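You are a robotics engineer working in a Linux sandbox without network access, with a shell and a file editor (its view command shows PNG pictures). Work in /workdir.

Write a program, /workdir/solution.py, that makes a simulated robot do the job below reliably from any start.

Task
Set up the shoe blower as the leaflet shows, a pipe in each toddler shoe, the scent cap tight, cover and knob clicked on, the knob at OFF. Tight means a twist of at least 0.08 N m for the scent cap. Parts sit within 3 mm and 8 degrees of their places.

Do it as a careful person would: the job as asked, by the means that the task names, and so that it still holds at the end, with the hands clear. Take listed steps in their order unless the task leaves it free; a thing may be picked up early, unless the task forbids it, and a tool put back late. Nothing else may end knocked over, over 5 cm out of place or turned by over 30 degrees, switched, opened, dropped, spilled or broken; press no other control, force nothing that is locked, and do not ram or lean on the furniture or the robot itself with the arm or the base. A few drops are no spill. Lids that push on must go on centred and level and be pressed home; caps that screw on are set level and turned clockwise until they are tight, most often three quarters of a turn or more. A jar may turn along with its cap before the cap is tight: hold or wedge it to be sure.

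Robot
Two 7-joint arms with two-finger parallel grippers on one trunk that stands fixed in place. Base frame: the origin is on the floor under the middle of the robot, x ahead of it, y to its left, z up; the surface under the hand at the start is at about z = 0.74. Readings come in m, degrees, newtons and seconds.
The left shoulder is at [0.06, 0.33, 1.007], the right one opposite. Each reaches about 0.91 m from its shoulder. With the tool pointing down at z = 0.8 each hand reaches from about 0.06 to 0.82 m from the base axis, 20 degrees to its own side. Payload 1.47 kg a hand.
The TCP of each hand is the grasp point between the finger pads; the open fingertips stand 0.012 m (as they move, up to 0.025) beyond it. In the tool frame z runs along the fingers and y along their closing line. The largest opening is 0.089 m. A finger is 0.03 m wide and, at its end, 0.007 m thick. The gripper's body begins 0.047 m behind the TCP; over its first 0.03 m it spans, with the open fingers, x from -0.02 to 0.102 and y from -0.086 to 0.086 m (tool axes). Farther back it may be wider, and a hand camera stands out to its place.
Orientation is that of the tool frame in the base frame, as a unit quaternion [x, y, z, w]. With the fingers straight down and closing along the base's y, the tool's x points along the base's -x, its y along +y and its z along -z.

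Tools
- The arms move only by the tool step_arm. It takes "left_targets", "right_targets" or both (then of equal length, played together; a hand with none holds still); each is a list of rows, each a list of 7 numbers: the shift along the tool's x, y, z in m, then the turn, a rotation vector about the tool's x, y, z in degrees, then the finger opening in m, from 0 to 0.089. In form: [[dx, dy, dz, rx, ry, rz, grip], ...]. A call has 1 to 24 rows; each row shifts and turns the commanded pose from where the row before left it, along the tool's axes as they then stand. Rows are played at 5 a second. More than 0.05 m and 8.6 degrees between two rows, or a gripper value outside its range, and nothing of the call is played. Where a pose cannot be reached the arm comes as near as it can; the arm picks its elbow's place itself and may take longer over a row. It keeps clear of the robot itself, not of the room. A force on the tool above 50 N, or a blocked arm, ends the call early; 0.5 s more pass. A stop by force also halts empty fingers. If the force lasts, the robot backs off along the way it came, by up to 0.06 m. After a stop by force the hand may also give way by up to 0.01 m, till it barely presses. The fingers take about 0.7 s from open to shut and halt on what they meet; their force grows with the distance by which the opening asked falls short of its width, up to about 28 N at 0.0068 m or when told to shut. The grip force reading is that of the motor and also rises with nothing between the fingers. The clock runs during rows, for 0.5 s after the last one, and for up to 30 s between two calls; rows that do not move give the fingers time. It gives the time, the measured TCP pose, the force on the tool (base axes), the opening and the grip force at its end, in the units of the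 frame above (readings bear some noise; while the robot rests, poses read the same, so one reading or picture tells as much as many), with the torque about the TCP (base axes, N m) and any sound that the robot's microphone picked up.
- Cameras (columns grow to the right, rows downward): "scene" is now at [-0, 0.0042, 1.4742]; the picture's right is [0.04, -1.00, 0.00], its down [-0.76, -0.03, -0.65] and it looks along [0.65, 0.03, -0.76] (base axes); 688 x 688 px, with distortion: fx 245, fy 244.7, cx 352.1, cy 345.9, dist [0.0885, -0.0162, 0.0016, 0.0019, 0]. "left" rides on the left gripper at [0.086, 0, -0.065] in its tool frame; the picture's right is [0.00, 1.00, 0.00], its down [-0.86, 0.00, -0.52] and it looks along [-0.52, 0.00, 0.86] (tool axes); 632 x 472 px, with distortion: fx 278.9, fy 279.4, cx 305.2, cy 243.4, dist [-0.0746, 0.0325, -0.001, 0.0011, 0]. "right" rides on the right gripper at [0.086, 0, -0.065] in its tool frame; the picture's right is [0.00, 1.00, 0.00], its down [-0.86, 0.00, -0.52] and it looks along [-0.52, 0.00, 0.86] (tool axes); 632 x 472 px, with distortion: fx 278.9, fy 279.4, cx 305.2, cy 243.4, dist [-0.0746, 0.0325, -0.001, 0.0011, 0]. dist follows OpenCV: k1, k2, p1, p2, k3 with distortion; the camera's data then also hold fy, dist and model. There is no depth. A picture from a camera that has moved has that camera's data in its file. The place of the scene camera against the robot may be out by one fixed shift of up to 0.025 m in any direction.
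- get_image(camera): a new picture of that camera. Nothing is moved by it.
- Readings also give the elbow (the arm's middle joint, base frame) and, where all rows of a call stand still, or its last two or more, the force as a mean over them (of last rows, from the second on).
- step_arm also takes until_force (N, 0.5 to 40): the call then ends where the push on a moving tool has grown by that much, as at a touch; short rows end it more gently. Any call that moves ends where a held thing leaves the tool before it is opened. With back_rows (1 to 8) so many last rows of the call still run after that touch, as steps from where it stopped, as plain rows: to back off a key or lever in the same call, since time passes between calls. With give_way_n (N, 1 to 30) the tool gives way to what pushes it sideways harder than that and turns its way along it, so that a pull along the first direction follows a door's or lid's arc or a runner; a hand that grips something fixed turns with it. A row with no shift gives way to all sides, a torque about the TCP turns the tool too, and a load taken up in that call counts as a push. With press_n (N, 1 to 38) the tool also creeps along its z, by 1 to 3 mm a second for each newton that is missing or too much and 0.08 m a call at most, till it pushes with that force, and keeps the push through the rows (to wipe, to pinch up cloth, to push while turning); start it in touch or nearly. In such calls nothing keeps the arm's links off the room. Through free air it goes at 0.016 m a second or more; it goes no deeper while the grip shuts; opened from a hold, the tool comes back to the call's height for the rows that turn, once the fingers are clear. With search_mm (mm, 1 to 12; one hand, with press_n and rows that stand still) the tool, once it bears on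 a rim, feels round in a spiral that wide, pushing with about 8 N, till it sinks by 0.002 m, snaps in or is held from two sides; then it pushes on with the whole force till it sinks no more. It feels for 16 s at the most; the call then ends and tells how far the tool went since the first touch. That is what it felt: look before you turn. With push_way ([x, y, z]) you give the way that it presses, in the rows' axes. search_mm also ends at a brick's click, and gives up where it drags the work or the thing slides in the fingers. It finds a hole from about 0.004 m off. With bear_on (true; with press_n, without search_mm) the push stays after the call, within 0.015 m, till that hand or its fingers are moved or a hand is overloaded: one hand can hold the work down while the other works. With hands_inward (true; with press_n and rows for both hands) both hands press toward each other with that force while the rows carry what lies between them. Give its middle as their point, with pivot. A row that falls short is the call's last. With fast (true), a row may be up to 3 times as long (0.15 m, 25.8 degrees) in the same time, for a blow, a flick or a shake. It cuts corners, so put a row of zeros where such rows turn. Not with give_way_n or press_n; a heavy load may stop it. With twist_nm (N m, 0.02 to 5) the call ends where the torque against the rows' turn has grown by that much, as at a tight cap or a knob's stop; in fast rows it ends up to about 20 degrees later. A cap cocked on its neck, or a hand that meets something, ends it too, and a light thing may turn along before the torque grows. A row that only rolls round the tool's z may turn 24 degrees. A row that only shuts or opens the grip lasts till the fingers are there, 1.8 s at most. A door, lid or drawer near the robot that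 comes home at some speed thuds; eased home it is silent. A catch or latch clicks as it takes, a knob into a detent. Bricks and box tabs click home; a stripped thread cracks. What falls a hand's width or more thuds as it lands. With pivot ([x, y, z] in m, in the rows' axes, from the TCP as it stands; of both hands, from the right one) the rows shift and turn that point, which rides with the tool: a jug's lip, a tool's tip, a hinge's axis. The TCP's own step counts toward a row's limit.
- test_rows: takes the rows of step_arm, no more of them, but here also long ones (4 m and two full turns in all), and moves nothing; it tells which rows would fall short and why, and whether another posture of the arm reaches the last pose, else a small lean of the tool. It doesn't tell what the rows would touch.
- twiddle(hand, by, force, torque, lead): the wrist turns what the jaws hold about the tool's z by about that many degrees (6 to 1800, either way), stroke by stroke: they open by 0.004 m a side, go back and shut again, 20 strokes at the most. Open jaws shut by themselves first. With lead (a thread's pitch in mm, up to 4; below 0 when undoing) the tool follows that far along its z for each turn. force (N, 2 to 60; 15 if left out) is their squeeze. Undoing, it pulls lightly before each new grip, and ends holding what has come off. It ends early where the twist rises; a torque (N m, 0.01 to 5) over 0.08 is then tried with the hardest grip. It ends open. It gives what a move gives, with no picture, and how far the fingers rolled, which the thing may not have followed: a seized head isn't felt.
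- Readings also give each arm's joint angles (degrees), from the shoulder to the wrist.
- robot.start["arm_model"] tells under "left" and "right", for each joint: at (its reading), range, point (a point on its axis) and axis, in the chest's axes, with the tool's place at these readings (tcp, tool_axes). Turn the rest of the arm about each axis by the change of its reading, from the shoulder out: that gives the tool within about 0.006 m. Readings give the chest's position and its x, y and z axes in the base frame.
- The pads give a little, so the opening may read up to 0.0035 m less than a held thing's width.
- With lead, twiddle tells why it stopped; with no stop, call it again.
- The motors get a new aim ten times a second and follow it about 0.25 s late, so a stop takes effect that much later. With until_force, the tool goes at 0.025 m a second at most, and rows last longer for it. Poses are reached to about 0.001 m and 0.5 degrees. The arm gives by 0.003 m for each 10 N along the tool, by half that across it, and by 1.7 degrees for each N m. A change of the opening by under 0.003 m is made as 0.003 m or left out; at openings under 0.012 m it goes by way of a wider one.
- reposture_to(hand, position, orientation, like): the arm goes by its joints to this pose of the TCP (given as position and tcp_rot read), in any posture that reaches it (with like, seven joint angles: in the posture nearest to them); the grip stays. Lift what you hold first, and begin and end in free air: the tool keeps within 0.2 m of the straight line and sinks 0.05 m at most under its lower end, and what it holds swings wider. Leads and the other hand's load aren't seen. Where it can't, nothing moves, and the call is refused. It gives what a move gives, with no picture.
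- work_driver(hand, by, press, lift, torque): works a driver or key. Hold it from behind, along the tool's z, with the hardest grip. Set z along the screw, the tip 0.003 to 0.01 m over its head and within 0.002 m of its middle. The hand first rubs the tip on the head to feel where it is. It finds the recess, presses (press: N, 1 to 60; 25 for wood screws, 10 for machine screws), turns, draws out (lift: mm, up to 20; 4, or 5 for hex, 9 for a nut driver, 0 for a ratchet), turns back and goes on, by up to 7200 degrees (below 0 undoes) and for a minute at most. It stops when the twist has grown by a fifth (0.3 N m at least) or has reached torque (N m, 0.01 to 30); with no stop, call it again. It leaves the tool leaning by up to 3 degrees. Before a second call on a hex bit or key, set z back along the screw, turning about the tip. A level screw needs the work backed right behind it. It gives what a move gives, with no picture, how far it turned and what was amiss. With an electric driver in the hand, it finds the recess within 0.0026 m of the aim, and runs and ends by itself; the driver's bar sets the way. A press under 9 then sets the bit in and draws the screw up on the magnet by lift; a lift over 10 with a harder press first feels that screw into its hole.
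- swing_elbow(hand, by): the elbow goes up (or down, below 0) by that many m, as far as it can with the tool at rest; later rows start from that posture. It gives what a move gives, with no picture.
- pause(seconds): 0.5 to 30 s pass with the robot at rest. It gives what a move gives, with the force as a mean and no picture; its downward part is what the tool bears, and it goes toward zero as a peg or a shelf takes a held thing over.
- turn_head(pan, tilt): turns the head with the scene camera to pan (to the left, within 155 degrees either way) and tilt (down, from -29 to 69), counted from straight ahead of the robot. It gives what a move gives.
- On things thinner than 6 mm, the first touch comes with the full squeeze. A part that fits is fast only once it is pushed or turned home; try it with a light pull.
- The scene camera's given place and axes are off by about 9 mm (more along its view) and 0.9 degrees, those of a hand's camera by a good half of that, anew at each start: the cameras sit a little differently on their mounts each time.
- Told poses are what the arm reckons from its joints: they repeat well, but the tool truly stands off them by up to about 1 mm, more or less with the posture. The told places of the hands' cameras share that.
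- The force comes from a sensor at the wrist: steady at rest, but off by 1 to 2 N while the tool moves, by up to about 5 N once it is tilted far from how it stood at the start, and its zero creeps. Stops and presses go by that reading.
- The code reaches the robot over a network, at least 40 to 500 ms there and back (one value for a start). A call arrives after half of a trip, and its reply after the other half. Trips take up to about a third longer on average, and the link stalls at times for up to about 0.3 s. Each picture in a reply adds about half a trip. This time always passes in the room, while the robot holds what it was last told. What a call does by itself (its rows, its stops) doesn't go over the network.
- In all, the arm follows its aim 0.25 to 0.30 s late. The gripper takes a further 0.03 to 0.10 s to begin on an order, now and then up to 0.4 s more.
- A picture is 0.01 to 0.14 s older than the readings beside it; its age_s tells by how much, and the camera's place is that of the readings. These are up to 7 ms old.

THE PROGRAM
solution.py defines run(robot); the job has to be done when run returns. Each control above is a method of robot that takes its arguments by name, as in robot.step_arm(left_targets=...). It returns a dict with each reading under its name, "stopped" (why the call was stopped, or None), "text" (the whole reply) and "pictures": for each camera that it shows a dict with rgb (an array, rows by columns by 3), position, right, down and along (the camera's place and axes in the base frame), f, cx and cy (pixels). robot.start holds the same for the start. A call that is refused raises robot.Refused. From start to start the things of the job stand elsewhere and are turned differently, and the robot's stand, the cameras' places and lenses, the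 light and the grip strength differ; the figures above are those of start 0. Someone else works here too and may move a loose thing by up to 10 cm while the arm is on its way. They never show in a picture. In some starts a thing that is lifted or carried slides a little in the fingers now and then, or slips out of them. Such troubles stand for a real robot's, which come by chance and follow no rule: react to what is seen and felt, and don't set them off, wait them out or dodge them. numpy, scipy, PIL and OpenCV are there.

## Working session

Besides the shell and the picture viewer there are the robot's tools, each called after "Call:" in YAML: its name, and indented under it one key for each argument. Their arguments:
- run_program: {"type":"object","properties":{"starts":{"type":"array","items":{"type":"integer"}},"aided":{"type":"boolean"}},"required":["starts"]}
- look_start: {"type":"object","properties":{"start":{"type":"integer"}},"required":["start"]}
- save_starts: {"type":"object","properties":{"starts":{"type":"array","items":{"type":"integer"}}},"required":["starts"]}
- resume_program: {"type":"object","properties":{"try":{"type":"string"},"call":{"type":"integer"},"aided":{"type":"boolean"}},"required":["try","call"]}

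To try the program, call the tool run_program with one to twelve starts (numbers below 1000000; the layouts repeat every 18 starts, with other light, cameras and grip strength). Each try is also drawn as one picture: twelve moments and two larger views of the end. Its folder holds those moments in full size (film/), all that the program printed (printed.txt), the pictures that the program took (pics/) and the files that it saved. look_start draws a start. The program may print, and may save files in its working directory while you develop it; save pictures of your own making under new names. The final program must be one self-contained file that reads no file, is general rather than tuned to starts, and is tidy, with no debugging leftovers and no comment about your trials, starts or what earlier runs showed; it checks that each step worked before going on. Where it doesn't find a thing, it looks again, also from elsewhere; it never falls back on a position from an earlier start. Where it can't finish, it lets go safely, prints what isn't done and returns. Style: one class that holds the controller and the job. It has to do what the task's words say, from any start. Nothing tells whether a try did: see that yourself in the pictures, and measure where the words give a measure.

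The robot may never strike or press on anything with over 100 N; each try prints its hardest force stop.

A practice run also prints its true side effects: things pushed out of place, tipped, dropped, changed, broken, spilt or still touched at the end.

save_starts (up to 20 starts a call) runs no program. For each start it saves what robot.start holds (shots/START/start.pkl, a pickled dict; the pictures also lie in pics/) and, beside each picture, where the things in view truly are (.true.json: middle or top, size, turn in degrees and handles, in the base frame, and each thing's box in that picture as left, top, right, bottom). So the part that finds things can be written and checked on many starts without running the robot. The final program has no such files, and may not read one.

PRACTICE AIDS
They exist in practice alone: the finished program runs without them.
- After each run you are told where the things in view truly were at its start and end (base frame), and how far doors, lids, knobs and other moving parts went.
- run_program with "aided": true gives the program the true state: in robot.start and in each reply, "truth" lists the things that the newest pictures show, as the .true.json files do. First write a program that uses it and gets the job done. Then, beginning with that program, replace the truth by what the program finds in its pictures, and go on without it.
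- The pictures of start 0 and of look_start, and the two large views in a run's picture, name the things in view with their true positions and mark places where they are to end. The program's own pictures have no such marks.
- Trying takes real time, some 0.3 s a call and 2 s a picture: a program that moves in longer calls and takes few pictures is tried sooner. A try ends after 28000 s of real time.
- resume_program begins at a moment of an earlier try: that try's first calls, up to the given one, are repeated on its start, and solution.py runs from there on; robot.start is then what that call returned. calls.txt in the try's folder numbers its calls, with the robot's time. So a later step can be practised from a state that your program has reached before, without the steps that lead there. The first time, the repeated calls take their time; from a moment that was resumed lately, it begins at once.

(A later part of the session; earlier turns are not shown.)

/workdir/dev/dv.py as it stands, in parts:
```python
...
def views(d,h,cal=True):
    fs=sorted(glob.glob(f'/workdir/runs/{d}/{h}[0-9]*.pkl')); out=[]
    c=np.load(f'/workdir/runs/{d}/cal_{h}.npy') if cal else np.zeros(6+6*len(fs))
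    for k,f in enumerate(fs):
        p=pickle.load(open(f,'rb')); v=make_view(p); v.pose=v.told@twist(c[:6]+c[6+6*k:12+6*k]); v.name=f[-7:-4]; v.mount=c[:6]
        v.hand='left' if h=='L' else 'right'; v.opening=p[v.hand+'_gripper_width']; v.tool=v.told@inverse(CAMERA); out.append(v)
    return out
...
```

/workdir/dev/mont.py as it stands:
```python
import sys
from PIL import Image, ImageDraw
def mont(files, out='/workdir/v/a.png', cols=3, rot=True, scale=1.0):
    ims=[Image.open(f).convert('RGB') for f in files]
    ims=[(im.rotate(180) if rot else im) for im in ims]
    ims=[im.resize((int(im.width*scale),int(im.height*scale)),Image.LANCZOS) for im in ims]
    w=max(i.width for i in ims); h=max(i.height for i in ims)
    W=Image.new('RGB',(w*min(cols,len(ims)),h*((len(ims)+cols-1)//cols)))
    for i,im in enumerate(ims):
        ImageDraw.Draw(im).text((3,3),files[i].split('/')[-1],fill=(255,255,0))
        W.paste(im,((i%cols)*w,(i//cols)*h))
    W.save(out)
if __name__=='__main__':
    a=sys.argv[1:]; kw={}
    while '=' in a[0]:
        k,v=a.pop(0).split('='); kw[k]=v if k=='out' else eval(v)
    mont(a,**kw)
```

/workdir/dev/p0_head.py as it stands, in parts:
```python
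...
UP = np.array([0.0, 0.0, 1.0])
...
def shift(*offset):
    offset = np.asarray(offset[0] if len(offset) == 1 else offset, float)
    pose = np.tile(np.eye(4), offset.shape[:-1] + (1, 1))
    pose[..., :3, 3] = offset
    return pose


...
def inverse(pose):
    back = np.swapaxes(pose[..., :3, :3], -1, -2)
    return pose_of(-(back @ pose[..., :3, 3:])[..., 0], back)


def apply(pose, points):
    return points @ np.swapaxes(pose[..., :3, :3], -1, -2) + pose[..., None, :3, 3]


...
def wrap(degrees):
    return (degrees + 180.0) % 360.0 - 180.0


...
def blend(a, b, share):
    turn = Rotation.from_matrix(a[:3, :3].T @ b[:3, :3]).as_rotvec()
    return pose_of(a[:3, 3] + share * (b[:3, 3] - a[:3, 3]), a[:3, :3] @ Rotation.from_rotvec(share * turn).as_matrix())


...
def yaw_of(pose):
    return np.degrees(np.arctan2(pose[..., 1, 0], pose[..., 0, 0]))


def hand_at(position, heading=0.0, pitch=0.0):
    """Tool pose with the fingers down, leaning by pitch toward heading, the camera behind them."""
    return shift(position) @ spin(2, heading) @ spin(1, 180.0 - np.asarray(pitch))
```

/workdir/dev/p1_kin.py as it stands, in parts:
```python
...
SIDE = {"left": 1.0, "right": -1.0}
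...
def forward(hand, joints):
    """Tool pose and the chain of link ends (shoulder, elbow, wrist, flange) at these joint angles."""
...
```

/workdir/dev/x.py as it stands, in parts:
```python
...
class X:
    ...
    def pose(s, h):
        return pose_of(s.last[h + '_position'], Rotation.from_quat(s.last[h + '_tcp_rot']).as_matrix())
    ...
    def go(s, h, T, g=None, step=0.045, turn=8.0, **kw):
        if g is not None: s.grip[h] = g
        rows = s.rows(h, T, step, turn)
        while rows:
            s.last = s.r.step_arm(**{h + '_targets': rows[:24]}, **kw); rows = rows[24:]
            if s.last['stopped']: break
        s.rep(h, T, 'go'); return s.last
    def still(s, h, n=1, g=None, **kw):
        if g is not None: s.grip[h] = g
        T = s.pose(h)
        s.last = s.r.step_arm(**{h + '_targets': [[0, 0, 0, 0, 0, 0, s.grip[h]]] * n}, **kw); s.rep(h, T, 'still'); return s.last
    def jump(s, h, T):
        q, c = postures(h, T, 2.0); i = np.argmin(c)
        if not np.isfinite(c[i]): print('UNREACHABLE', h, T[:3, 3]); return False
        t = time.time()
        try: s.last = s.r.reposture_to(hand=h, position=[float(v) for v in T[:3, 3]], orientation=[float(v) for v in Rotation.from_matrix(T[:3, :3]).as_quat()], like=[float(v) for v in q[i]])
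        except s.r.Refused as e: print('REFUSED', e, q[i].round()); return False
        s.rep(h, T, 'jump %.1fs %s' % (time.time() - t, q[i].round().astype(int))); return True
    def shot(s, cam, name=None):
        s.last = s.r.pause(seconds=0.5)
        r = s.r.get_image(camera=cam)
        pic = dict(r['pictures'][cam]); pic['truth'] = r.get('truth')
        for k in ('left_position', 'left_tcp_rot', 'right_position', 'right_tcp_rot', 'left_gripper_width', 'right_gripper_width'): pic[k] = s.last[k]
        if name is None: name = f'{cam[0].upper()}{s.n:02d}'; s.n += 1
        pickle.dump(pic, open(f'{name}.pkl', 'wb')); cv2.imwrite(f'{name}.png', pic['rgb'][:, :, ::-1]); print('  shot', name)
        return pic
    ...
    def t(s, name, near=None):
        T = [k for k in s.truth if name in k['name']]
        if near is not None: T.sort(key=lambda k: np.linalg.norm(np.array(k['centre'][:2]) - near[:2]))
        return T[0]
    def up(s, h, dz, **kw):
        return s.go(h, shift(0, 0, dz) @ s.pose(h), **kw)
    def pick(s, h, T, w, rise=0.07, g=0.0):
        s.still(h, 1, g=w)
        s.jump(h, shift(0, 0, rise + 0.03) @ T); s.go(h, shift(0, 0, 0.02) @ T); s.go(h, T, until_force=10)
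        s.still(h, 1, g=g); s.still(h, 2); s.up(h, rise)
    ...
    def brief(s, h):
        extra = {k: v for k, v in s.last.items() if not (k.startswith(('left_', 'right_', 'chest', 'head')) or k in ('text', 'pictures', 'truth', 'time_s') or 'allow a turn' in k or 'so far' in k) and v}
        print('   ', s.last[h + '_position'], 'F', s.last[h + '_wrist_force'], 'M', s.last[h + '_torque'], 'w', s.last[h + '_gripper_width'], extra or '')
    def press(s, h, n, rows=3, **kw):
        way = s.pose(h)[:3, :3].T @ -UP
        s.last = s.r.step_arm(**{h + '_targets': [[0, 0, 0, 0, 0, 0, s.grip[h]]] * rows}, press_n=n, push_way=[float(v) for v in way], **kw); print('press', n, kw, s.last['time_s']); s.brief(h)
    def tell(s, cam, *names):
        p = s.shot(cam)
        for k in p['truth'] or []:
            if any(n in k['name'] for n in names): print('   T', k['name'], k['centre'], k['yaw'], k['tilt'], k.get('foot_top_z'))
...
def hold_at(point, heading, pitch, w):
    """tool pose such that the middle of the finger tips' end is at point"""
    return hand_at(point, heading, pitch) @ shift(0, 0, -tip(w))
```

```bash
cd /workdir; d=$(ls -d runs/*_start16 | tail -1); cut -c1-260 $d/log.txt | grep -v '^still'; python3 dev/mont.py scale=0.62 cols=4 $d/R*.png
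```

```text
jump 3.2s [-154   30  147  131  -17   75  136] left t6.2 [0.4  0.42 1.02] err [-0.4  0.2 -0.1] 0.3 F [0.2, -0.1, 0.1] w 0.0888 j [-154   31  146  132  -17   75  136] 
jump 1.9s [ -89   21  104  139  -41   26 -154] right t11.5 [ 0.529  -0.1896  0.9188] err [0.1 0.  0.3] 0.3 F [-0.1, -0.5, 0.4] w 0.05 j [ -86   24  102  138  -46   28 -151] 
go right t12.7 [ 0.529  -0.1896  0.8188] err [0.6 0.7 0.3] 0.3 F [0.1, 0.0, 0.2] w 0.05 j [ -44   19   52  139  -62    9 -136] 
go right t14.2 [ 0.529  -0.1896  0.7988] err [-0.4 -1.  -0.3] 0.3 F [0.0, -0.6, 0.4] w 0.05 j [ -36   22   44  137  -72    7 -127] 
go right t17.5 [ 0.5286 -0.1904  0.8884] err [-0.3  0.3 -0.3] 0.3 F [0.2, -0.5, 0.4] w 0.024 j [ -79   17   92  141  -42   19 -152] 
jump 2.4s [   7   50   35   72  -41   43 -154] right t20.0 [0.7144 0.0435 0.8928] err [ 0.4 -0.5 -0.7] 0.2 F [-0.2, -1.0, -0.1] w 0.024 j [   8   50   35   72  -40   43 -154] 
go right t21.0 [0.7144 0.0435 0.8608] err [-1.2 -0.   0.2] 0.2 F [-0.1, -0.4, 0.3] w 0.024 j [   8   52   33   73  -42   40 -153] 
press 5 {} 22.6
    [0.7142, 0.0436, 0.856] F [-2.7, -2.2, 5.9] M [-0.03, 0.09, 0.01] w 0.024 
press 10 {} 24.2
    [0.7143, 0.0438, 0.8532] F [-5.1, -3.4, 8.5] M [-0.05, 0.05, 0.0] w 0.024 
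press 15 {} 25.9
    [0.7158, 0.0447, 0.8514] F [-3.3, -2.8, 12.7] M [0.02, -0.04, -0.01] w 0.024 
press 20 {} 27.5
    [0.7161, 0.0447, 0.8478] F [-6.4, -5.1, 18.6] M [-0.02, 0.04, 0.0] w 0.024 
press 25 {} 29.1
    [0.7153, 0.0447, 0.8426] F [-11.2, -8.3, 24.7] M [-0.02, 0.01, -0.03] w 0.024 
press 30 {} 30.8
    [0.7152, 0.0445, 0.8419] F [-14.8, -10.5, 30.4] M [-0.06, -0.05, -0.08] w 0.024 
  shot R00
   T scent cartridge [0.725, 0.049, 0.814] -61.0 6 [0.792, 0.837]
go right t35.3 [0.7152 0.0445 0.9014] err [ -0.5  -0.7 -26.8] 1.7 F [-0.3, -0.4, 1.1] w 0.0496 j [   8   51   34   72  -41   41 -153] 
  shot R01
   T scent cartridge [0.725, 0.049, 0.814] -61.0 6 [0.792, 0.836]
jump 1.6s [ -98   19  103  143  -42   21 -154] right t40.5 [ 0.5327 -0.2642  0.8995] err [-0.4  0.3  0.1] 0.2 F [0.1, -0.1, 0.6] w 0.0408 j [ -97   22  101  142  -47   23 -151] 
go right t41.7 [ 0.5327 -0.2642  0.7995] err [ 0.6 -0.8 -0.6] 0.3 F [-0.1, 0.0, -0.1] w 0.0408 j [ -44   19   42  140  -70    5 -129] 
go right t43.4 [ 0.5327 -0.2642  0.7795] err [0.7 0.4 7.6] 0.3 F [-0.7, -0.8, 3.6] w 0.0408 j [ -39   21   36  138  -80    4 -120] {'stopped': "stopped in row 1 (right hand): the force on the tool changed by as much as was asked; the commanded pose now lies on
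go right t47.0 [ 0.533  -0.2649  0.8774] err [  0.    0.9 -10. ] 0.2 F [0.1, -0.4, 0.5] w 0.0 j [ -85   15   87  144  -44   14 -152] {'stopped': 'stopped in row 2 (right hand): the held thing left the tool; the commanded pose is now the measured one', 'stopped
  shot R02
jump 1.9s [  13   38   12   90  -30   32 -138] right t51.0 [ 0.7135 -0.0724  0.8605] err [ 0.1 -0.1  0.2] 0.0 F [0.1, -0.4, 0.6] w 0.0 j [  12   38   13   90  -31   32 -138] 
go right t52.0 [ 0.7135 -0.0724  0.8335] err [-0.1 -0.  -0.2] 0.0 F [0.1, -0.6, 0.1] w 0.0 j [  13   41   12   90  -32   29 -136] 
  shot R03
press 3 {} 54.8
    [0.7135, -0.0724, 0.8275] F [0.2, -0.3, 0.6] M [0.03, 0.07, 0.02] w 0.0 
press 6 {} 56.5
    [0.7136, -0.0723, 0.8198] F [-3.9, -2.2, 7.1] M [0.03, 0.07, 0.02] w 0.0 
press 10 {} 58.1
    [0.7135, -0.0723, 0.8197] F [-5.4, -2.9, 9.8] M [0.0, 0.08, 0.0] w 0.0 
press 15 {} 59.8
    [0.7135, -0.0723, 0.8196] F [-8.7, -4.5, 14.8] M [-0.02, 0.1, 0.0] w 0.0 
press 20 {} 61.4
    [0.7135, -0.0723, 0.8196] F [-12.2, -6.2, 20.1] M [-0.05, 0.14, -0.01] w 0.0 
press 25 {} 63.0
    [0.7134, -0.0723, 0.8195] F [-15.5, -7.9, 25.3] M [-0.08, 0.18, -0.01] w 0.0 
press 30 {} 64.7
    [0.7134, -0.0723, 0.8195] F [-18.9, -9.4, 30.4] M [-0.11, 0.2, -0.03] w 0.0 
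  shot R04
go right t69.4 [ 0.7136 -0.0722  0.8794] err [  0.5  -0.7 -22.8] 0.8 F [0.2, -0.3, 0.5] w 0.0504 j [  12   39   13   90  -32   32 -137] 
  shot R05
jump 1.8s [-117   25  127  154  -43   22 -154] right t75.0 [ 0.4634 -0.2145  0.9008] err [-0.1  0.7 -0.5] 0.3 F [-0.3, -0.2, 0.5] w 0.0704 j [-113   27  123  153  -48   24 -150] 
go right t76.7 [ 0.4634 -0.2145  0.8008] err [-0.  -0.7  0.5] 0.2 F [-0.2, -0.5, 0.7] w 0.0704 j [ -70   23   73  149  -89   12 -117] 
go right t78.1 [ 0.4634 -0.2145  0.7808] err [ 0.5 -0.1  0.1] 0.5 F [0.1, -0.8, 0.7] w 0.0704 j [ -64   28   67  147  -99   16 -109] 
go right t81.5 [ 0.4634 -0.2142  0.871 ] err [-0.9 -0.7 -0.3] 0.1 F [-0.6, -0.6, 0.7] w 0.0396 j [ -98   31  107  152  -66   26 -137] 
jump 3.0s [   7   50   36   72  -41   44 -154] right t84.3 [0.7148 0.0437 0.8948] err [0.4 0.3 0.2] 0.2 F [-0.6, -0.7, 0.6] w 0.0396 j [   8   50   36   71  -41   44 -154] 
go right t86.0 [0.7148 0.0437 0.8648] err [-0.5  0.   0.3] 0.3 F [-0.9, -0.1, 0.4] w 0.0396 j [   8   52   34   73  -42   41 -153] 
  shot R06
go right t89.2 [0.7148 0.0437 0.8248] err [ 0.6 -0.2 18.7] 0.5 F [-0.4, -0.6, 1.4] w 0.0396 j [   8   54   33   73  -43   38 -152] {'stopped': "stopped in row 1 (right hand): the force on the tool changed by as much as was asked; the commanded pose now lies on
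  shot R07
   T scent cartridge [0.725, 0.049, 0.814] -61.0 6 [0.792, 0.836]
   T scent cap [0.724, 0.048, 0.826] -68.0 0 [0.811, 0.841]
```

View /workdir/v/a.png

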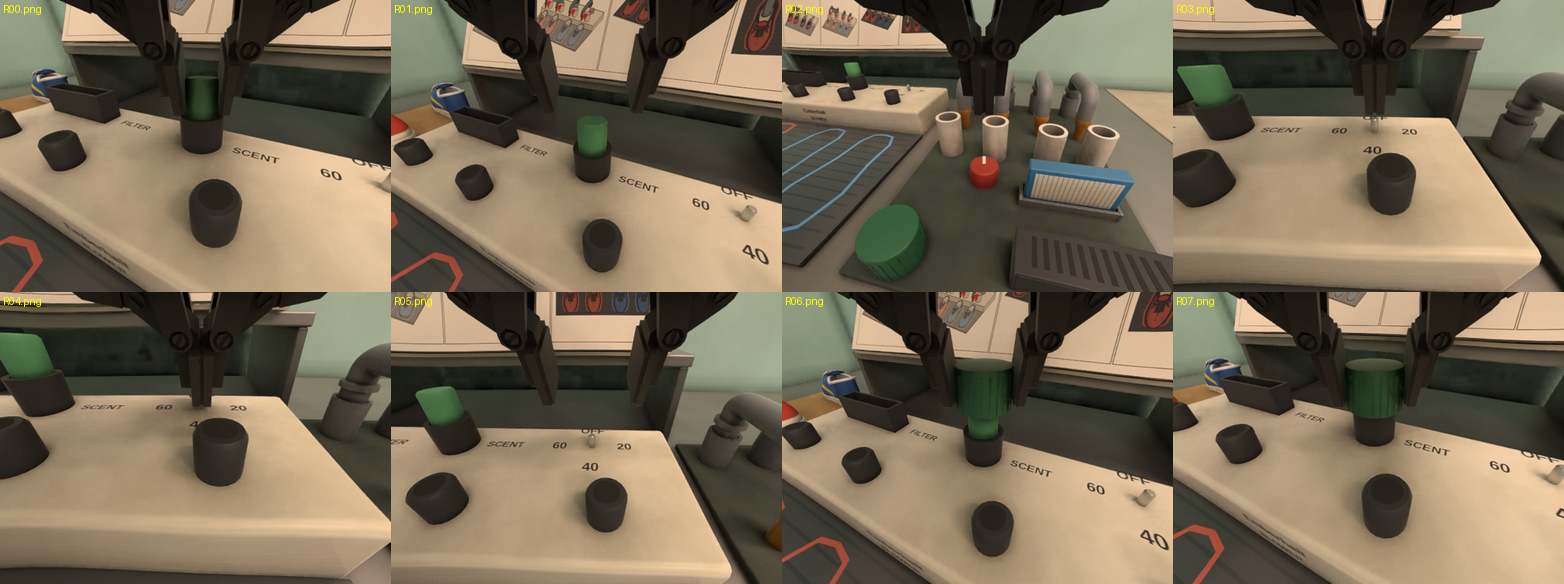

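```bash
cd /workdir/dev; cat > k4.py <<'E'
exec(open('/workdir/dev/dv.py').read())
def comp(h,q,k,at=(0,0,0.025)):
    q=np.array(q,float); T=forward(h,q+np.vstack([np.zeros(7),np.eye(7)*1e-3]))[0]@shift(*at); J=(T[1:,:3,3]-T[0,:3,3]).T/np.radians(1e-3)
    return J@np.diag(1/np.array(k))@J.T
for q in ([-6,46,33,92,-47,28,-150],[13,41,12,90,-32,29,-136],[8,52,33,73,-42,40,-153]):
  for k in ([1500,1500,1000,1000,1000,800,800],[1000]*7,[600,600,400,400,100,100,100]):
    C=comp('right',q,k); print(k,np.linalg.solve(C,[0,0,1e-3]), C@[0,0,10]*1000)
E
python3 k4.py; grep -n still ../runs/009_start16/log.txt | cut -c1-200 | head -20; head -30 ../runs/009_start16/calls.txt
```

```text
[1500, 1500, 1000, 1000, 1000, 800, 800] [-10.24  -4.81   8.07] [2.63 1.51 5.48]
[1000, 1000, 1000, 1000, 1000, 1000, 1000] [-8.33 -3.73  6.  ] [3.02 1.39 6.73]
[600, 600, 400, 400, 100, 100, 100] [-3.19 -1.43  2.82] [ 7.98  5.98 15.64]
[1500, 1500, 1000, 1000, 1000, 800, 800] [-8.75 -3.48  6.65] [2.84 1.4  5.98]
[1000, 1000, 1000, 1000, 1000, 1000, 1000] [-7.18 -2.84  4.92] [3.24 1.43 7.58]
[600, 600, 400, 400, 100, 100, 100] [-2.51 -0.93  2.21] [ 8.63  5.46 16.59]
[1500, 1500, 1000, 1000, 1000, 800, 800] [-7.54 -4.65  5.32] [2.26 1.5  6.39]
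[1000, 1000, 1000, 1000, 1000, 1000, 1000] [-6.45 -3.89  4.06] [2.6  1.47 8.01]
[600, 600, 400, 400, 100, 100, 100] [-1.97 -1.17  1.72] [ 7.17  5.88 18.03]
2:still right t7.5 [ 0.3848 -0.257   1.064 ] err [0. 0. 0.] 0.0 F [-0.1, 0.0, -0.2] w 0.05 j [  73  -43  -42  126  -27   89 -139] 
6:still right t15.4 [ 0.5286 -0.1906  0.7985] err [-0.1  0.3 -0.1] 0.5 F [-0.1, -0.2, 0.5] w 0.024 j [ -36   22   44  137  -72    8 -127] 
7:still right t16.4 [ 0.5285 -0.1903  0.7984] err [ 0.1 -0.1  0. ] 0.0 F [-0.3, -0.2, 0.7] w 0.024 j [ -36   22   44  137  -72    8 -127] 
25:still right t34.1 [0.7152 0.0446 0.8415] err [ 0.  -0.1 -0.1] 0.0 F [-0.2, -0.5, 0.7] w 0.0496 j [   9   53   31   75  -44   35 -150] 
29:still right t37.6 [0.7147 0.0441 0.8746] err [0. 0. 0.] 0.0 F [-0.2, -0.4, 0.7] w 0.0408 j [   8   51   34   72  -41   41 -153] 
33:still right t44.8 [ 0.5334 -0.2638  0.7871] err [-0.4 -1.1  0.3] 0.2 F [-0.2, -1.0, 5.5] w 0.0 j [ -40   21   36  138  -80    4 -121] 
34:still right t45.9 [ 0.533  -0.2649  0.7874] err [0. 0. 0.] 0.0 F [-0.2, -0.9, 5.6] w 0.0 j [ -40   21   36  138  -80    4 -121] 
55:still right t68.2 [ 0.7134 -0.0723  0.8195] err [ 0.2  0.1 -0.1] 0.1 F [0.2, -0.2, 0.6] w 0.0504 j [  14   42   10   91  -34   27 -134] 
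58:still right t71.7 [ 0.714  -0.0728  0.8561] err [0.  0.  0.1] 0.0 F [0.2, -0.4, 0.3] w 0.0704 j [  12   39   13   90  -32   32 -137] 
62:still right t79.4 [ 0.4639 -0.2146  0.7809] err [-0.5  0.4  0.1] 0.1 F [0.1, -0.7, 0.5] w 0.0396 j [ -64   28   67  147  -99   16 -109] 
63:still right t80.4 [ 0.4634 -0.2142  0.781 ] err [0. 0. 0.] 0.0 F [0.0, -0.6, 0.6] w 0.0396 j [ -64   28   67  147  -99   16 -109] 
1 6.2 s reposture_to
2 7.5 s step_arm
3 11.5 s reposture_to
4 12.7 s step_arm
5 14.2 s step_arm
6 15.4 s step_arm
7 16.4 s step_arm
8 17.5 s step_arm
9 20.0 s reposture_to
10 21.0 s step_arm
11 22.6 s step_arm
12 24.2 s step_arm
13 25.9 s step_arm
14 27.5 s step_arm
15 29.1 s step_arm
16 30.8 s step_arm
17 31.9 s pause
18 32.0 s get_image
19 34.1 s step_arm
20 35.3 s step_arm
21 36.4 s pause
22 36.5 s get_image
23 37.6 s step_arm
24 40.5 s reposture_to
25 41.7 s step_arm
26 43.4 s step_arm
27 44.8 s step_arm
28 45.9 s step_arm
29 47.0 s step_arm
30 48.1 s pause
```

```bash
cd /workdir/dev; cat > e7.py <<'E'
def run(robot):
    sys.stdout = open('log.txt', 'w', buffering=1)
    x = X(robot); x.truth = robot.start['truth']; O = np.array([0.662, 0.068, 0.74]); D = []
    x.jump('left', hand_at([0.40, 0.42, 1.02], -45))
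    for h, y, hd, pt in (('right', -0.15, 20, 25), ('right', -0.055, 20, 0), ('left', 0.15, -10, 25)):
        T = hold_at(O + [0, y, 0.052], hd, pt, 0.0216)
        x.still(h, 1, g=0.05); x.jump(h, shift(0, 0, 0.07) @ T); x.go(h, T); x.still(h, 1, g=0.0); x.still(h, 3)
        rec = lambda c: D.append((h, y, c, x.pose(h), x.last[h + '_wrist_force'], x.last[h + '_torque'], x.last[h + '_joint angles']))
        rec(np.zeros(6))
        for k in range(6):
            for a in (1, -2, 1):
                c = np.zeros(6); c[k] = a * (0.002 if k < 3 else 1.0)
                x.last = robot.step_arm(**{h + '_targets': [[*map(float, c), 0.0]] + [[0, 0, 0, 0, 0, 0, 0]] * 3}); rec(c); x.brief(h)
        x.still(h, 2, g=0.05); x.up(h, 0.05)
        # point contact on the blower top
        x.still(h, 2, g=0.0); T = hold_at(O + [0, y + 0.045, 0.046], hd, pt, 0.0)
        x.go(h, shift(0, 0, 0.05) @ T); x.go(h, shift(0, 0, 0.01) @ T); x.go(h, shift(0, 0, -0.01) @ T, until_force=2); print(x.last['text'])
        x.press(h, 20, 8); print(x.last['text'])
        x.still(h, 3); x.still(h, 3); print(x.last['text'])
        x.up(h, 0.002); x.up(h, 0.03); x.up(h, 0.002)
        x.go(h, shift(0, 0, -0.01) @ T, until_force=2)
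        try: x.press(h, 20, 12, give_way_n=1); print(x.last['text'])
        except robot.Refused as e: print('REF', e)
        x.up(h, 0.05); x.jump(h, hand_at([0.45, 0.35 * SIDE[h], 1.0], 0))
    pickle.dump(D, open('D.pkl', 'wb'))
E
cat p0_head.py p1_kin.py x.py e7.py > ../solution.py
```

```text
(no output)
```

Call:
run_program:
  starts: [16]
  aided: true

```text
start 16: the program ran to its end; ended at 181 s after 118 calls; force stops 1, the hardest at 50 N; side effects: none; picture: runs/010_start16/film.png
truly, at the start (base frame, m): riser tube middle [0.603, -0.205, 0.773], turned -90.0 degrees; air pipe middle [0.709, -0.205, 0.789], turned -90.0 degrees; riser tube middle [0.603, -0.263, 0.773], turned -90.0 degrees; air pipe middle [0.709, -0.263, 0.789], turned -90.0 degrees; riser tube middle [0.595, -0.326, 0.773], turned -30.0 degrees; air pipe middle [0.709, -0.321, 0.789], turned -90.0 degrees; riser tube middle [0.603, -0.379, 0.773], turned -90.0 degrees; air pipe middle [0.709, -0.379, 0.789], turned -90.0 degrees; air filter middle [0.543, -0.342, 0.77], turned -90.0 degrees; scent cartridge middle [0.539, -0.186, 0.769], turned -67.0 degrees; red toddler shoe middle [0.502, 0.409, 0.778], turned -85.0 degrees; red toddler shoe middle [0.682, 0.412, 0.778], turned -91.0 degrees; blue toddler shoe middle [0.592, 0.419, 0.778], turned -92.0 degrees; blue toddler shoe middle [0.798, 0.417, 0.778], turned 77.0 degrees; filter cover middle [0.48, -0.342, 0.762], turned -90.0 degrees; scent cap middle [0.473, -0.211, 0.763], turned -73.0 degrees
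truly, at the end (base frame, m): riser tube middle [0.603, -0.205, 0.773], turned -90.0 degrees; air pipe middle [0.709, -0.205, 0.789], turned -90.0 degrees; riser tube middle [0.603, -0.263, 0.773], turned -90.0 degrees; air pipe middle [0.709, -0.263, 0.789], turned -90.0 degrees; riser tube middle [0.595, -0.326, 0.773], turned -30.0 degrees; air pipe middle [0.709, -0.321, 0.789], turned -90.0 degrees; riser tube middle [0.603, -0.379, 0.773], turned -90.0 degrees; air pipe middle [0.709, -0.379, 0.789], turned -90.0 degrees; air filter middle [0.543, -0.342, 0.77], turned -90.0 degrees; scent cartridge middle [0.539, -0.186, 0.769], turned -67.0 degrees; red toddler shoe middle [0.502, 0.409, 0.778], turned -85.0 degrees; red toddler shoe middle [0.682, 0.412, 0.778], turned -91.0 degrees; blue toddler shoe middle [0.592, 0.419, 0.778], turned -92.0 degrees; blue toddler shoe middle [0.798, 0.417, 0.778], turned 77.0 degrees; filter cover middle [0.48, -0.342, 0.762], turned -90.0 degrees; scent cap middle [0.473, -0.211, 0.763], turned -73.0 degrees
```

```bash
cd /workdir; d=$(ls -d runs/*_start16 | tail -1); cut -c1-330 $d/log.txt | grep -v '^\(left_\|right_\|chest\|head\|time_s\)' | head -75
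```

```text
jump 3.5s [-154   30  147  131  -17   75  136] left t6.2 [0.4  0.42 1.02] err [-0.4 -0.2  0.3] 0.3 F [0.0, -0.1, -0.1] w 0.0888 j [-154   31  146  132  -17   75  136] 
still right t7.5 [ 0.3848 -0.2569  1.064 ] err [0. 0. 0.] 0.1 F [-0.1, 0.3, -0.4] w 0.05 j [  73  -43  -42  126  -27   89 -139] 
jump 1.4s [ -11   29   37  108  -37   27 -152] right t10.0 [ 0.652  -0.0857  0.8849] err [-0.4  0.2  0.2] 0.2 F [0.1, -0.4, 0.3] w 0.05 j [ -12   29   37  108  -37   27 -152] 
go right t11.0 [ 0.652  -0.0857  0.8149] err [ 0.3 -0.3 -0.4] 0.1 F [-0.5, -0.3, 0.9] w 0.05 j [  -6   36   29  108  -46   20 -144] 
still right t12.3 [ 0.6523 -0.086   0.8145] err [-0.5  0.8 -0.2] 0.1 F [-0.2, -0.3, 0.8] w 0.022 j [  -6   36   29  108  -46   20 -144] 
still right t13.5 [ 0.6518 -0.0852  0.8143] err [0. 0. 0.] 0.1 F [-0.6, 0.1, 0.8] w 0.022 j [  -6   36   29  108  -46   20 -144] 
    [0.6518, -0.0852, 0.8142] F [2.8, 2.2, 0.5] M [0.2, -0.04, -0.04] w 0.022 
    [0.6519, -0.0852, 0.8143] F [-3.9, -0.4, 1.3] M [0.02, 0.1, 0.12] w 0.022 
    [0.6519, -0.0852, 0.8143] F [-2.3, 0.4, 0.6] M [0.01, 0.06, -0.14] w 0.022 
    [0.6518, -0.0851, 0.8143] F [-1.3, -2.5, 0.6] M [-0.04, 0.05, 0.07] w 0.022 
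    [0.6519, -0.0852, 0.8143] F [-2.1, 1.5, 0.5] M [0.03, 0.03, -0.16] w 0.022 
    [0.6519, -0.0852, 0.8143] F [-3.0, -0.3, 0.7] M [0.24, 0.2, 0.23] w 0.022 
    [0.6519, -0.0852, 0.8142] F [-4.3, -1.9, 2.7] M [0.2, 0.2, 0.25] w 0.022 
    [0.6519, -0.0852, 0.8143] F [0.8, 2.0, -3.4] M [0.19, 0.17, 0.23] w 0.022 
    [0.6519, -0.0852, 0.8142] F [-0.6, 2.4, 0.6] M [0.06, 0.1, 0.19] w 0.022 
    [0.6519, -0.0851, 0.8143] F [-2.9, 1.6, 0.4] M [0.11, 0.15, 0.2] w 0.022 
    [0.6519, -0.0854, 0.8144] F [-1.5, 1.5, 0.6] M [-0.01, 0.01, -0.12] w 0.022 
    [0.6518, -0.0853, 0.8143] F [-3.9, -0.2, 0.9] M [0.23, 0.21, 0.01] w 0.022 
    [0.6521, -0.0851, 0.8145] F [-0.4, 0.6, 0.5] M [0.11, -0.04, -0.2] w 0.022 
    [0.6515, -0.0853, 0.8143] F [-3.4, 1.5, 1.2] M [-0.53, 0.35, -0.35] w 0.022 
    [0.6518, -0.0853, 0.8144] F [-3.4, -0.3, 1.1] M [-0.07, 0.07, 0.08] w 0.022 
    [0.6518, -0.0852, 0.8144] F [-3.6, -0.7, 1.0] M [-0.12, 0.01, 0.22] w 0.022 
    [0.652, -0.0852, 0.8145] F [-0.4, 2.3, 0.4] M [0.14, 0.11, -0.19] w 0.022 
    [0.6519, -0.0852, 0.8145] F [-0.2, -0.3, 0.5] M [0.23, 0.1, 0.24] w 0.022 
still right t40.6 [ 0.6519 -0.0852  0.8145] err [ 0.2 -0.4 -0.1] 0.6 F [0.0, -0.4, 0.5] w 0.0496 j [  -6   36   28  108  -46   19 -144] 
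go right t41.6 [ 0.6521 -0.0856  0.8644] err [0.  0.  0.2] 0.0 F [0.0, -0.6, 0.6] w 0.0496 j [ -10   31   35  108  -40   25 -149] 
still right t43.1 [ 0.6521 -0.0856  0.8646] err [ 0.4 -0.2  0.3] 0.3 F [-0.1, -0.2, 0.4] w 0.0 j [ -10   31   35  108  -40   25 -149] 
go right t44.1 [ 0.6522 -0.0406  0.8583] err [-0.  -0.1 -0.4] 0.3 F [0.1, -0.4, 0.6] w 0.0 j [  -3   35   33  103  -42   28 -145] 
go right t45.1 [ 0.6522 -0.0406  0.8183] err [-0.3 -0.  -0.7] 0.2 F [0.1, -0.8, 0.4] w 0.0 j [   0   38   28  103  -47   24 -140] 
go right t46.4 [ 0.6522 -0.0406  0.7983] err [-0.   0.4 14.9] 0.2 F [-1.0, -0.9, 1.9] w 0.0 j [   0   39   28  102  -48   23 -140] {'stopped': "stopped in row 1 (right hand): the force on the tool changed by as much as was asked; the commanded pose now lies on the row's line, as far along as the tool got", 'stopped in row 1 (rig
right joints allow a turn about the tool's z of: [360.0, -40.0]
stopped in row 1 (right hand): the force on the tool changed by as much as was asked; the commanded pose now lies on the row's line, as far along as the tool got
press 20 {} 48.6
    [0.6523, -0.0401, 0.8132] F [-9.7, -6.5, 20.0] M [-0.11, 0.34, 0.01] w 0.0 
right joints allow a turn about the tool's z of: [360.0, -40.0]
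still right t49.8 [ 0.6523 -0.0401  0.8132] err [0. 0. 0.] 0.1 F [-9.5, -6.7, 20.0] w 0.0 j [   0   39   28  102  -48   23 -140] 
still right t51.1 [ 0.6523 -0.0401  0.8132] err [0. 0. 0.] 0.1 F [-9.6, -6.7, 19.9] w 0.0 j [   0   39   28  102  -48   23 -140] 
right joints allow a turn about the tool's z of: [360.0, -40.0]
go right t51.9 [ 0.6523 -0.0401  0.8152] err [-0.3 -0.2 -2. ] 0.2 F [-8.3, -5.6, 17.4] w 0.0 j [   0   39   28  103  -48   23 -140] 
go right t52.9 [ 0.652  -0.0403  0.8432] err [  0.7  -0.2 -11. ] 0.2 F [-0.4, -0.5, 0.7] w 0.0 j [  -1   37   30  103  -46   25 -142] 
go right t53.7 [ 0.6527 -0.0405  0.8342] err [-0.2  0.1  0.5] 0.0 F [-0.1, -0.4, 0.5] w 0.0 j [  -2   37   30  103  -45   25 -142] 
go right t55.6 [ 0.6522 -0.0406  0.7983] err [-0.   0.3 15.1] 0.2 F [-0.1, -0.3, 0.7] w 0.0 j [   0   39   28  102  -48   23 -140] {'stopped': "stopped in row 1 (right hand): the force on the tool changed by as much as was asked; the commanded pose now lies on the row's line, as far along as the tool got", 'stopped in row 1 (rig
press 20 {'give_way_n': 1} 58.6
    [0.6522, -0.0403, 0.8134] F [-0.5, -0.7, 20.1] M [-0.04, 0.08, 0.0] w 0.0 
right joints allow a turn about the tool's z of: [360.0, -40.0]
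go right t59.7 [ 0.6522 -0.0403  0.8634] err [ -3.9  -3.4 -17.2] 1.1 F [0.0, -0.3, 0.5] w 0.0 j [  -4   35   33  104  -43   27 -144] 
jump 2.5s [-117   32  125  127  -26   74 -160] right t62.6 [ 0.45 -0.35  1.  ] err [-0.1 -0.2 -0.3] 0.3 F [-0.3, 0.0, 0.0] w 0.0 j [-113   35  123  127  -30   76 -157] 
still right t63.9 [ 0.4499 -0.3502  0.9997] err [0.2 0.1 0. ] 0.2 F [0.0, -0.1, 0.4] w 0.0496 j [-113   35  122  126  -30   76 -157] 
jump 2.4s [  12   59   40   49  -34   81 -158] right t67.1 [0.662  0.013  0.8873] err [ 0.1  0.3 -0.6] 0.2 F [0.3, -0.4, 0.1] w 0.0496 j [  12   59   41   49  -35   82 -158] 
go right t68.3 [0.662  0.013  0.8173] err [ 0.  -0.7  0.5] 0.0 F [-0.4, 0.3, -0.4] w 0.0496 j [  10   62   40   56  -36   72 -156] 
still right t69.5 [0.662  0.0123 0.8178] err [-0.5  0.9 -0.1] 0.1 F [-1.9, -0.2, -0.1] w 0.022 j [  10   62   40   56  -36   72 -156] 
still right t70.8 [0.6615 0.0132 0.8177] err [0. 0. 0.] 0.0 F [-2.8, -0.1, -0.1] w 0.022 j [  10   62   40   56  -36   72 -156] 
    [0.6614, 0.0132, 0.8177] F [1.4, 2.7, -0.1] M [-0.06, -0.06, -0.07] w 0.022 
    [0.6616, 0.0133, 0.8177] F [-5.3, -1.2, 0.6] M [0.11, 0.11, 0.04] w 0.022 
    [0.6616, 0.0132, 0.8177] F [-3.8, -0.1, 0.1] M [0.01, -0.06, -0.11] w 0.022 
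    [0.6616, 0.0132, 0.8177] F [-2.2, -2.4, 0.6] M [-0.15, -0.03, -0.1] w 0.022 
    [0.6615, 0.0132, 0.8177] F [-2.7, 2.2, 0.3] M [-0.24, -0.07, -0.14] w 0.022 
    [0.6615, 0.0132, 0.8177] F [-3.1, 1.3, 0.4] M [-0.2, 0.04, 0.01] w 0.022 
    [0.6616, 0.0132, 0.8177] F [-4.6, -0.8, 2.4] M [0.15, 0.08, 0.05] w 0.022 
    [0.6616, 0.0132, 0.8177] F [-3.2, 0.2, -3.7] M [0.19, 0.02, -0.11] w 0.022 
    [0.6616, 0.0132, 0.8177] F [-4.0, -0.4, 0.2] M [0.11, 0.1, 0.0] w 0.022 
    [0.6615, 0.0134, 0.8178] F [-3.8, 0.3, 0.2] M [0.17, 0.12, -0.03] w 0.022 
    [0.6616, 0.0131, 0.8177] F [-4.6, -0.8, 0.3] M [-0.23, -0.07, 0.0] w 0.022 
    [0.6617, 0.0132, 0.8177] F [-4.7, -1.1, 0.3] M [0.2, 0.13, 0.0] w 0.022 
    [0.6619, 0.0133, 0.8177] F [-1.3, -0.3, 0.1] M [0.19, 0.04, -0.09] w 0.022 
    [0.6613, 0.0131, 0.8177] F [-3.0, -0.7, 0.5] M [-0.01, 0.06, 0.04] w 0.022 
    [0.6616, 0.0132, 0.8177] F [-3.6, -0.1, 0.1] M [-0.31, -0.05, 0.07] w 0.022 
    [0.6616, 0.0132, 0.8177] F [-3.7, -0.9, -0.2] M [0.01, -0.04, 0.18] w 0.022 
    [0.6617, 0.0133, 0.8177] F [-3.5, -0.4, -0.1] M [0.14, 0.06, -0.26] w 0.022 
    [0.6618, 0.0133, 0.8177] F [-3.3, -0.7, 0.2] M [-0.05, 0.05, 0.29] w 0.022 
still right t98.0 [0.6618 0.0133 0.8177] err [ 0.2 -0.4  0.4] 0.8 F [-0.1, -0.4, -0.1] w 0.0496 j [  10   62   40   57  -36   72 -156] 
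go right t99.1 [0.662  0.0129 0.8681] err [-0.5 -0.2 -0.2] 0.1 F [0.0, 0.1, 0.3] w 0.0496 j [  11   59   40   53  -35   78 -157] 
still right t100.5 [0.6615 0.0127 0.8679] err [ 0.2 -0.1  0.3] 0.1 F [-0.1, -0.1, 0.0] w 0.0 j [  11   59   40   53  -35   78 -157] 
go right t101.7 [0.662  0.058  0.8606] err [ 0.3 -1.1  0.1] 0.4 F [0.4, 0.0, -0.4] w 0.0 j [  26   73   36   23  -34   88 -161] 
go right t102.5 [0.662  0.058  0.8206] err [0.1 1.6 1.9] 0.2 F [0.0, 0.3, 0.4] w 0.0 j [  22   72   38   34  -37   82 -158] 
```

```bash
cd /workdir; d=$(ls -d runs/*_start16 | tail -1); cut -c1-250 $d/log.txt | grep -v '^\(left_\|right_\|chest\|head\|time_s\|right joints\|left joints\|stopped in\)' | tail -n +68 | grep -v '^still' | awk 'NR<20 || NR>34'
```

```text
go right t101.7 [0.662  0.058  0.8606] err [ 0.3 -1.1  0.1] 0.4 F [0.4, 0.0, -0.4] w 0.0 j [  26   73   36   23  -34   88 -161] 
go right t102.5 [0.662  0.058  0.8206] err [0.1 1.6 1.9] 0.2 F [0.0, 0.3, 0.4] w 0.0 j [  22   72   38   34  -37   82 -158] 
go right t103.8 [0.662  0.058  0.8006] err [-0.9  0.8  8.7] 0.2 F [-0.6, -0.2, 1.2] w 0.0 j [  20   71   39   38  -37   79 -157] {'stopped': 'stopped in row 1 (right hand): the force on the tool passed its limit at 50 N (the readings are from after t
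stops so far: 1, the hardest at 50 N
press 20 {} 106.1
    [0.661, 0.0591, 0.8092] F [-8.4, -4.0, 20.3] M [-0.31, 0.32, -0.05] w 0.0 
stops so far: 1, the hardest at 50 N
stops so far: 1, the hardest at 50 N
go right t109.4 [0.661  0.0591 0.8112] err [-0.3 -0.5 -1.9] 0.1 F [-11.4, -7.3, 20.6] w 0.0 j [  20   71   38   38  -37   78 -156] 
go right t111.0 [0.6607 0.0586 0.8393] err [  1.1   0.3 -13.4] 0.5 F [0.0, 0.0, 0.1] w 0.0 j [  22   71   38   35  -36   81 -157] 
go right t111.8 [0.6618 0.0589 0.8279] err [-0.2 -0.5  0.2] 0.1 F [0.0, -0.2, 0.2] w 0.0 j [  22   70   38   35  -36   81 -157] 
go right t113.6 [0.662  0.058  0.8006] err [0.1 0.5 9. ] 0.2 F [-0.1, -0.7, 0.6] w 0.0 j [  21   71   38   37  -36   79 -157] {'stopped': "stopped in row 1 (right hand): the force on the tool changed by as much as was asked; the commanded pose now li
press 20 {'give_way_n': 1} 116.7
    [0.6621, 0.0588, 0.8095] F [-1.6, -0.8, 20.2] M [-0.05, 0.28, -0.09] w 0.0 
stops so far: 1, the hardest at 50 N
go right t117.9 [0.6621 0.0588 0.8595] err [ -3.   -1.3 -17.8] 1.1 F [0.1, 0.3, 0.1] w 0.0 j [  24   72   37   27  -35   86 -160] 
jump 2.3s [-117   32  125  127  -26   74 -160] right t121.4 [ 0.45 -0.35  1.  ] err [ 0.4 -0.7  0.6] 0.3 F [0.0, -0.5, -0.2] w 0.0 j [-113   36  123  127  -30   76 -157] 
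jump 3.3s [ -33   24   45  117  -39   24 -152] left t129.0 [0.6515 0.2199 0.8849] err [-0.5 -0.4  0.3] 0.3 F [-1.1, 0.2, -0.6] w 0.05 j [ -34   24   45  117  -39   24 -152] 
go left t130.1 [0.6515 0.2199 0.8149] err [0.2 0.2 0.2] 0.3 F [-1.3, 0.0, -0.4] w 0.05 j [ -24   31   33  117  -52   17 -141] 
    [0.6515, 0.2202, 0.8151] F [-0.5, -0.1, -0.8] M [-0.25, -0.18, 0.2] w 0.0216 
    [0.6514, 0.2202, 0.8151] F [-0.9, -1.8, -0.6] M [0.11, -0.23, -0.36] w 0.0216 
    [0.6515, 0.2201, 0.8151] F [-1.0, -1.0, -0.6] M [-0.14, -0.17, 0.21] w 0.0216 
go left t160.8 [0.6516 0.2204 0.8646] err [0.1 0.3 0.4] 0.1 F [-1.1, 0.6, -1.0] w 0.0504 j [ -31   26   42  117  -42   22 -149] 
go left t163.4 [0.6517 0.2648 0.8583] err [-0.4 -0.4 -0.6] 0.2 F [-1.1, 0.1, -0.6] w 0.0 j [ -37   27   43  119  -41   20 -155] 
go left t164.4 [0.6517 0.2648 0.8183] err [-0.1  0.4  0.4] 0.2 F [-1.3, 0.4, -0.5] w 0.0 j [ -31   31   35  118  -48   16 -149] 
go left t165.6 [0.6517 0.2648 0.7983] err [-0.4  0.5 15. ] 0.2 F [-1.3, 0.4, -0.8] w 0.0 j [ -31   31   34  118  -49   15 -148] {'stopped': "stopped in row 1 (left hand): the force on the tool changed by as much as was asked; the commanded pose now l
stops so far: 1, the hardest at 50 N
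press 20 {} 167.8
    [0.652, 0.2652, 0.8133] F [-11.8, 3.2, 20.5] M [-0.02, 0.16, 0.03] w 0.0 
stops so far: 1, the hardest at 50 N
stops so far: 1, the hardest at 50 N
go left t171.2 [0.652  0.2652 0.8153] err [-0.2  0.1 -2. ] 0.0 F [-9.4, 2.8, 16.9] w 0.0 j [ -30   31   34  118  -49   15 -148] 
go left t172.1 [0.6518 0.2653 0.8433] err [ 0.5 -0.3 -9.8] 0.2 F [-0.8, -0.1, -0.5] w 0.0 j [ -34   29   38  119  -46   17 -151] 
go left t173.0 [0.6523 0.265  0.8355] err [-0.3  0.5 -0.2] 0.0 F [-1.3, 0.2, -1.0] w 0.0 j [ -34   29   39  119  -45   18 -152] 
go left t174.9 [0.6517 0.2648 0.7983] err [-0.4  0.6 15.2] 0.3 F [-2.2, 0.5, 0.6] w 0.0 j [ -31   31   35  118  -49   15 -149] {'stopped': "stopped in row 1 (left hand): the force on the tool changed by as much as was asked; the commanded pose now li
press 20 {'give_way_n': 1} 177.9
    [0.6514, 0.2652, 0.8135] F [-1.2, 0.7, 20.7] M [0.03, -0.15, 0.06] w 0.0 
stops so far: 1, the hardest at 50 N
go left t178.9 [0.6514 0.2652 0.8635] err [ -4.9   0.6 -15.7] 1.3 F [-1.1, 0.3, -0.3] w 0.0 j [ -37   28   43  119  -42   20 -155] 
jump 1.7s [-117   32  125  127  -26   74 -160] left t181.3 [0.45 0.35 1.  ] err [-0.2  0.6  0.7] 0.3 F [-0.3, 0.7, 0.2] w 0.0 j [-113   36  123  127  -30   76 -157] 
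```

```bash
cd /workdir
cd dev; cat > e8.py <<'E'
def run(robot):
    sys.stdout = open('log.txt', 'w', buffering=1)
    x = X(robot); x.truth = robot.start['truth']; h = 'right'
    f = x.t('air filter')['centre']; O = np.array([f[0] + 0.119, f[1] + 0.410, 0.74])
    x.jump('left', hand_at([0.40, 0.42, 1.02], -45))
    def ramp(h, ns=(3, 6, 10, 15, 20, 25, 30, 35)):
        for n in ns: x.press(h, n, 6, give_way_n=1)
    def leave(h, w):
        x.press(h, 1, 6, give_way_n=1); x.still(h, 2, g=w); x.up(h, 0.06)
    if O[1] > 0.15:   # knob, riser, pipe
        k = O + [-0.119, -0.330, 0.008]
        x.pick(h, hold_at(k + [0, 0, 0.009], 12, 25, 0.031), 0.044, 0.09); x.shot(h)
        T = hold_at(O + [0.062, -0.140, 0.057 + 0.009], 12, 25, 0.031)
        x.jump(h, shift(0, 0, 0.04) @ T); x.go(h, shift(0, 0, 0.003) @ T); x.shot(h)
        ramp(h); x.shot(h); leave(h, 0.05); x.shot(h)
        c = np.array(x.t('riser', O + [-0.059, -0.273, 0])['centre'])
        x.pick(h, hold_at(c + [0, 0, 0.003], 10, 15, 0.030), 0.046, 0.10)
        T = hold_at(O + [0, -0.150, 0.065 + 0.028], 20, 15, 0.030)
        x.jump(h, shift(0, 0, 0.04) @ T); x.go(h, shift(0, 0, 0.003) @ T); x.shot(h)
        ramp(h); leave(h, 0.05); x.tell(h, 'riser')
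        p = O + [0.082, -0.273, 0.0795]
        x.pick(h, hold_at(p + [-0.010, 0, -0.010], 0, 15, 0.020), 0.04, 0.08); x.tell(h, 'pipe')
        T = hold_at(O + [-0.016, -0.150, 0.095 + 0.047 - 0.010], 0, 15, 0.020)
        x.jump(h, shift(0, 0, 0.04) @ T); x.go(h, shift(0, 0, 0.004) @ T); x.tell(h, 'pipe')
        ramp(h); x.tell(h, 'pipe', 'riser'); leave(h, 0.05); x.tell(h, 'pipe', 'riser')
    elif O[0] < 0.7:   # cartridge, cap
        c = np.array(x.t('cartridge')['centre'])
        x.pick(h, hold_at(c + [0, 0, 0.021 - 0.014], 20, 25, 0.024), 0.05, 0.09)
        T = hold_at(O + [0.062, -0.020, 0.071 + 0.028], 25, 25, 0.024)
        x.jump(h, shift(0, 0, 0.03) @ T); x.go(h, shift(0, 0, 0.002) @ T)
        ramp(h); leave(h, 0.05); x.tell(h, 'cartr')
        c = np.array(x.t('scent cap')['centre'])
        x.pick(h, hold_at(c + [0, 0, -0.004], 20, 25, 0.04), 0.07, 0.09)
        T = hold_at(O + [0.062, -0.020, 0.071 + 0.011], 25, 25, 0.04)
        x.jump(h, shift(0, 0, 0.05) @ T); x.go(h, shift(0, 0, 0.003) @ T)
        ramp(h, (3, 6, 10)); x.tell(h, 'cap'); x.press(h, 4, 6, give_way_n=1)
        for i in range(14):
            T = x.pose(h); down = T[:3, :3].T @ -UP; piv = apply(inverse(T), np.array([[O[0] + 0.062, O[1] - 0.020, 0.82]]))[0]
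            x.last = robot.step_arm(right_targets=[[0, 0, 0, *map(float, down * 5), 0.0]] * 8, pivot=[*map(float, piv)], press_n=4, push_way=[*map(float, down)], twist_nm=0.35)
            print('turned', wrap(yaw_of(x.pose(h)) - yaw_of(T))); x.brief(h); st = x.last['stopped']
            if i % 3 == 0 or st: x.tell(h, 'cap')
            x.still(h, 2, g=0.055); x.up(h, 0.005)
            c = np.array([O[0] + 0.062, O[1] - 0.020, 0]); S = x.pose(h)
            T = hold_at(c + [0, 0, T[2, 3] - 0.022], 25, 25, 0.04)
            x.go(h, blend(S, T, 0.5)); x.go(h, T); x.go(h, T); x.still(h, 2, g=0.0)
        x.still(h, 2, g=0.06); x.up(h, 0.06); x.tell(h, 'cap', 'cartr')
    else:   # filter, cover
        for name, dz, w, top in (('air filter', 0.008, 0.014, 0.071 + 0.0305), ('filter cover', 0.0, 0.028, 0.105)):
            c = np.array(x.t(name)['centre']); h = 'right'
            x.pick(h, hold_at(c + [0, 0, dz], 90, 0, w), w + 0.02, 0.10)
            c = np.array([0.55, 0.03, c[2] - 0.002]); T = hold_at(c + [0, 0, dz], 90, 0, w)
            x.jump(h, shift(0, 0, 0.06) @ T); x.go(h, shift(0, 0, 0.003) @ T); x.go(h, shift(0, 0, -0.003) @ T, until_force=2, step=0.002); x.still(h, 2, g=0.05); x.up(h, 0.07)
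            x.jump(h, hand_at([0.45, -0.35, 1.0], 45)); h = 'left'
            x.pick(h, hold_at(c + [0, 0, dz], -90, 0, w), w + 0.02, 0.10); x.shot(h)
            T = shift(O + [0.062, 0.125, top]) @ hold_at([0, 0, 0], -90, 0, w)
            if not x.jump(h, shift(0, 0, 0.04) @ T): return
            x.go(h, shift(0, 0, 0.004) @ T); x.shot(h)
            ramp(h); x.tell(h, 'filter'); leave(h, w + 0.01); x.tell(h, 'filter')
            x.jump('left', hand_at([0.40, 0.42, 1.02], -45))
E
cat > k5.py <<'E'
exec(open('/workdir/dev/dv.py').read())
# leaflet stand geometry from calibrated views
V=views('004_start3','L')
for n in (5,9,12,10):
    v=V[n]; im=v.rgb.astype(np.uint8).copy()
    O=np.array([.6622,.1686,.74])
    for x in (.1,.12,.14):
      for z in np.arange(0.0,.3,.02):
        for y in (-.2,-.1,0,.1,.2):
            pass
    cv2.imwrite(f'/workdir/v/u{n}.png',im[:,:,::-1])
E
cat p0_head.py p1_kin.py x.py e8.py > ../solution.py; cd ..;  python3 dev/mont.py scale=1 cols=3 runs/007_start21/L07.png runs/007_start21/L06.png runs/007_start21/R02.png runs/004_start3/L06.png runs/004_start3/L12.png runs/007_start21/R01.png
```

```text
(no output)
```

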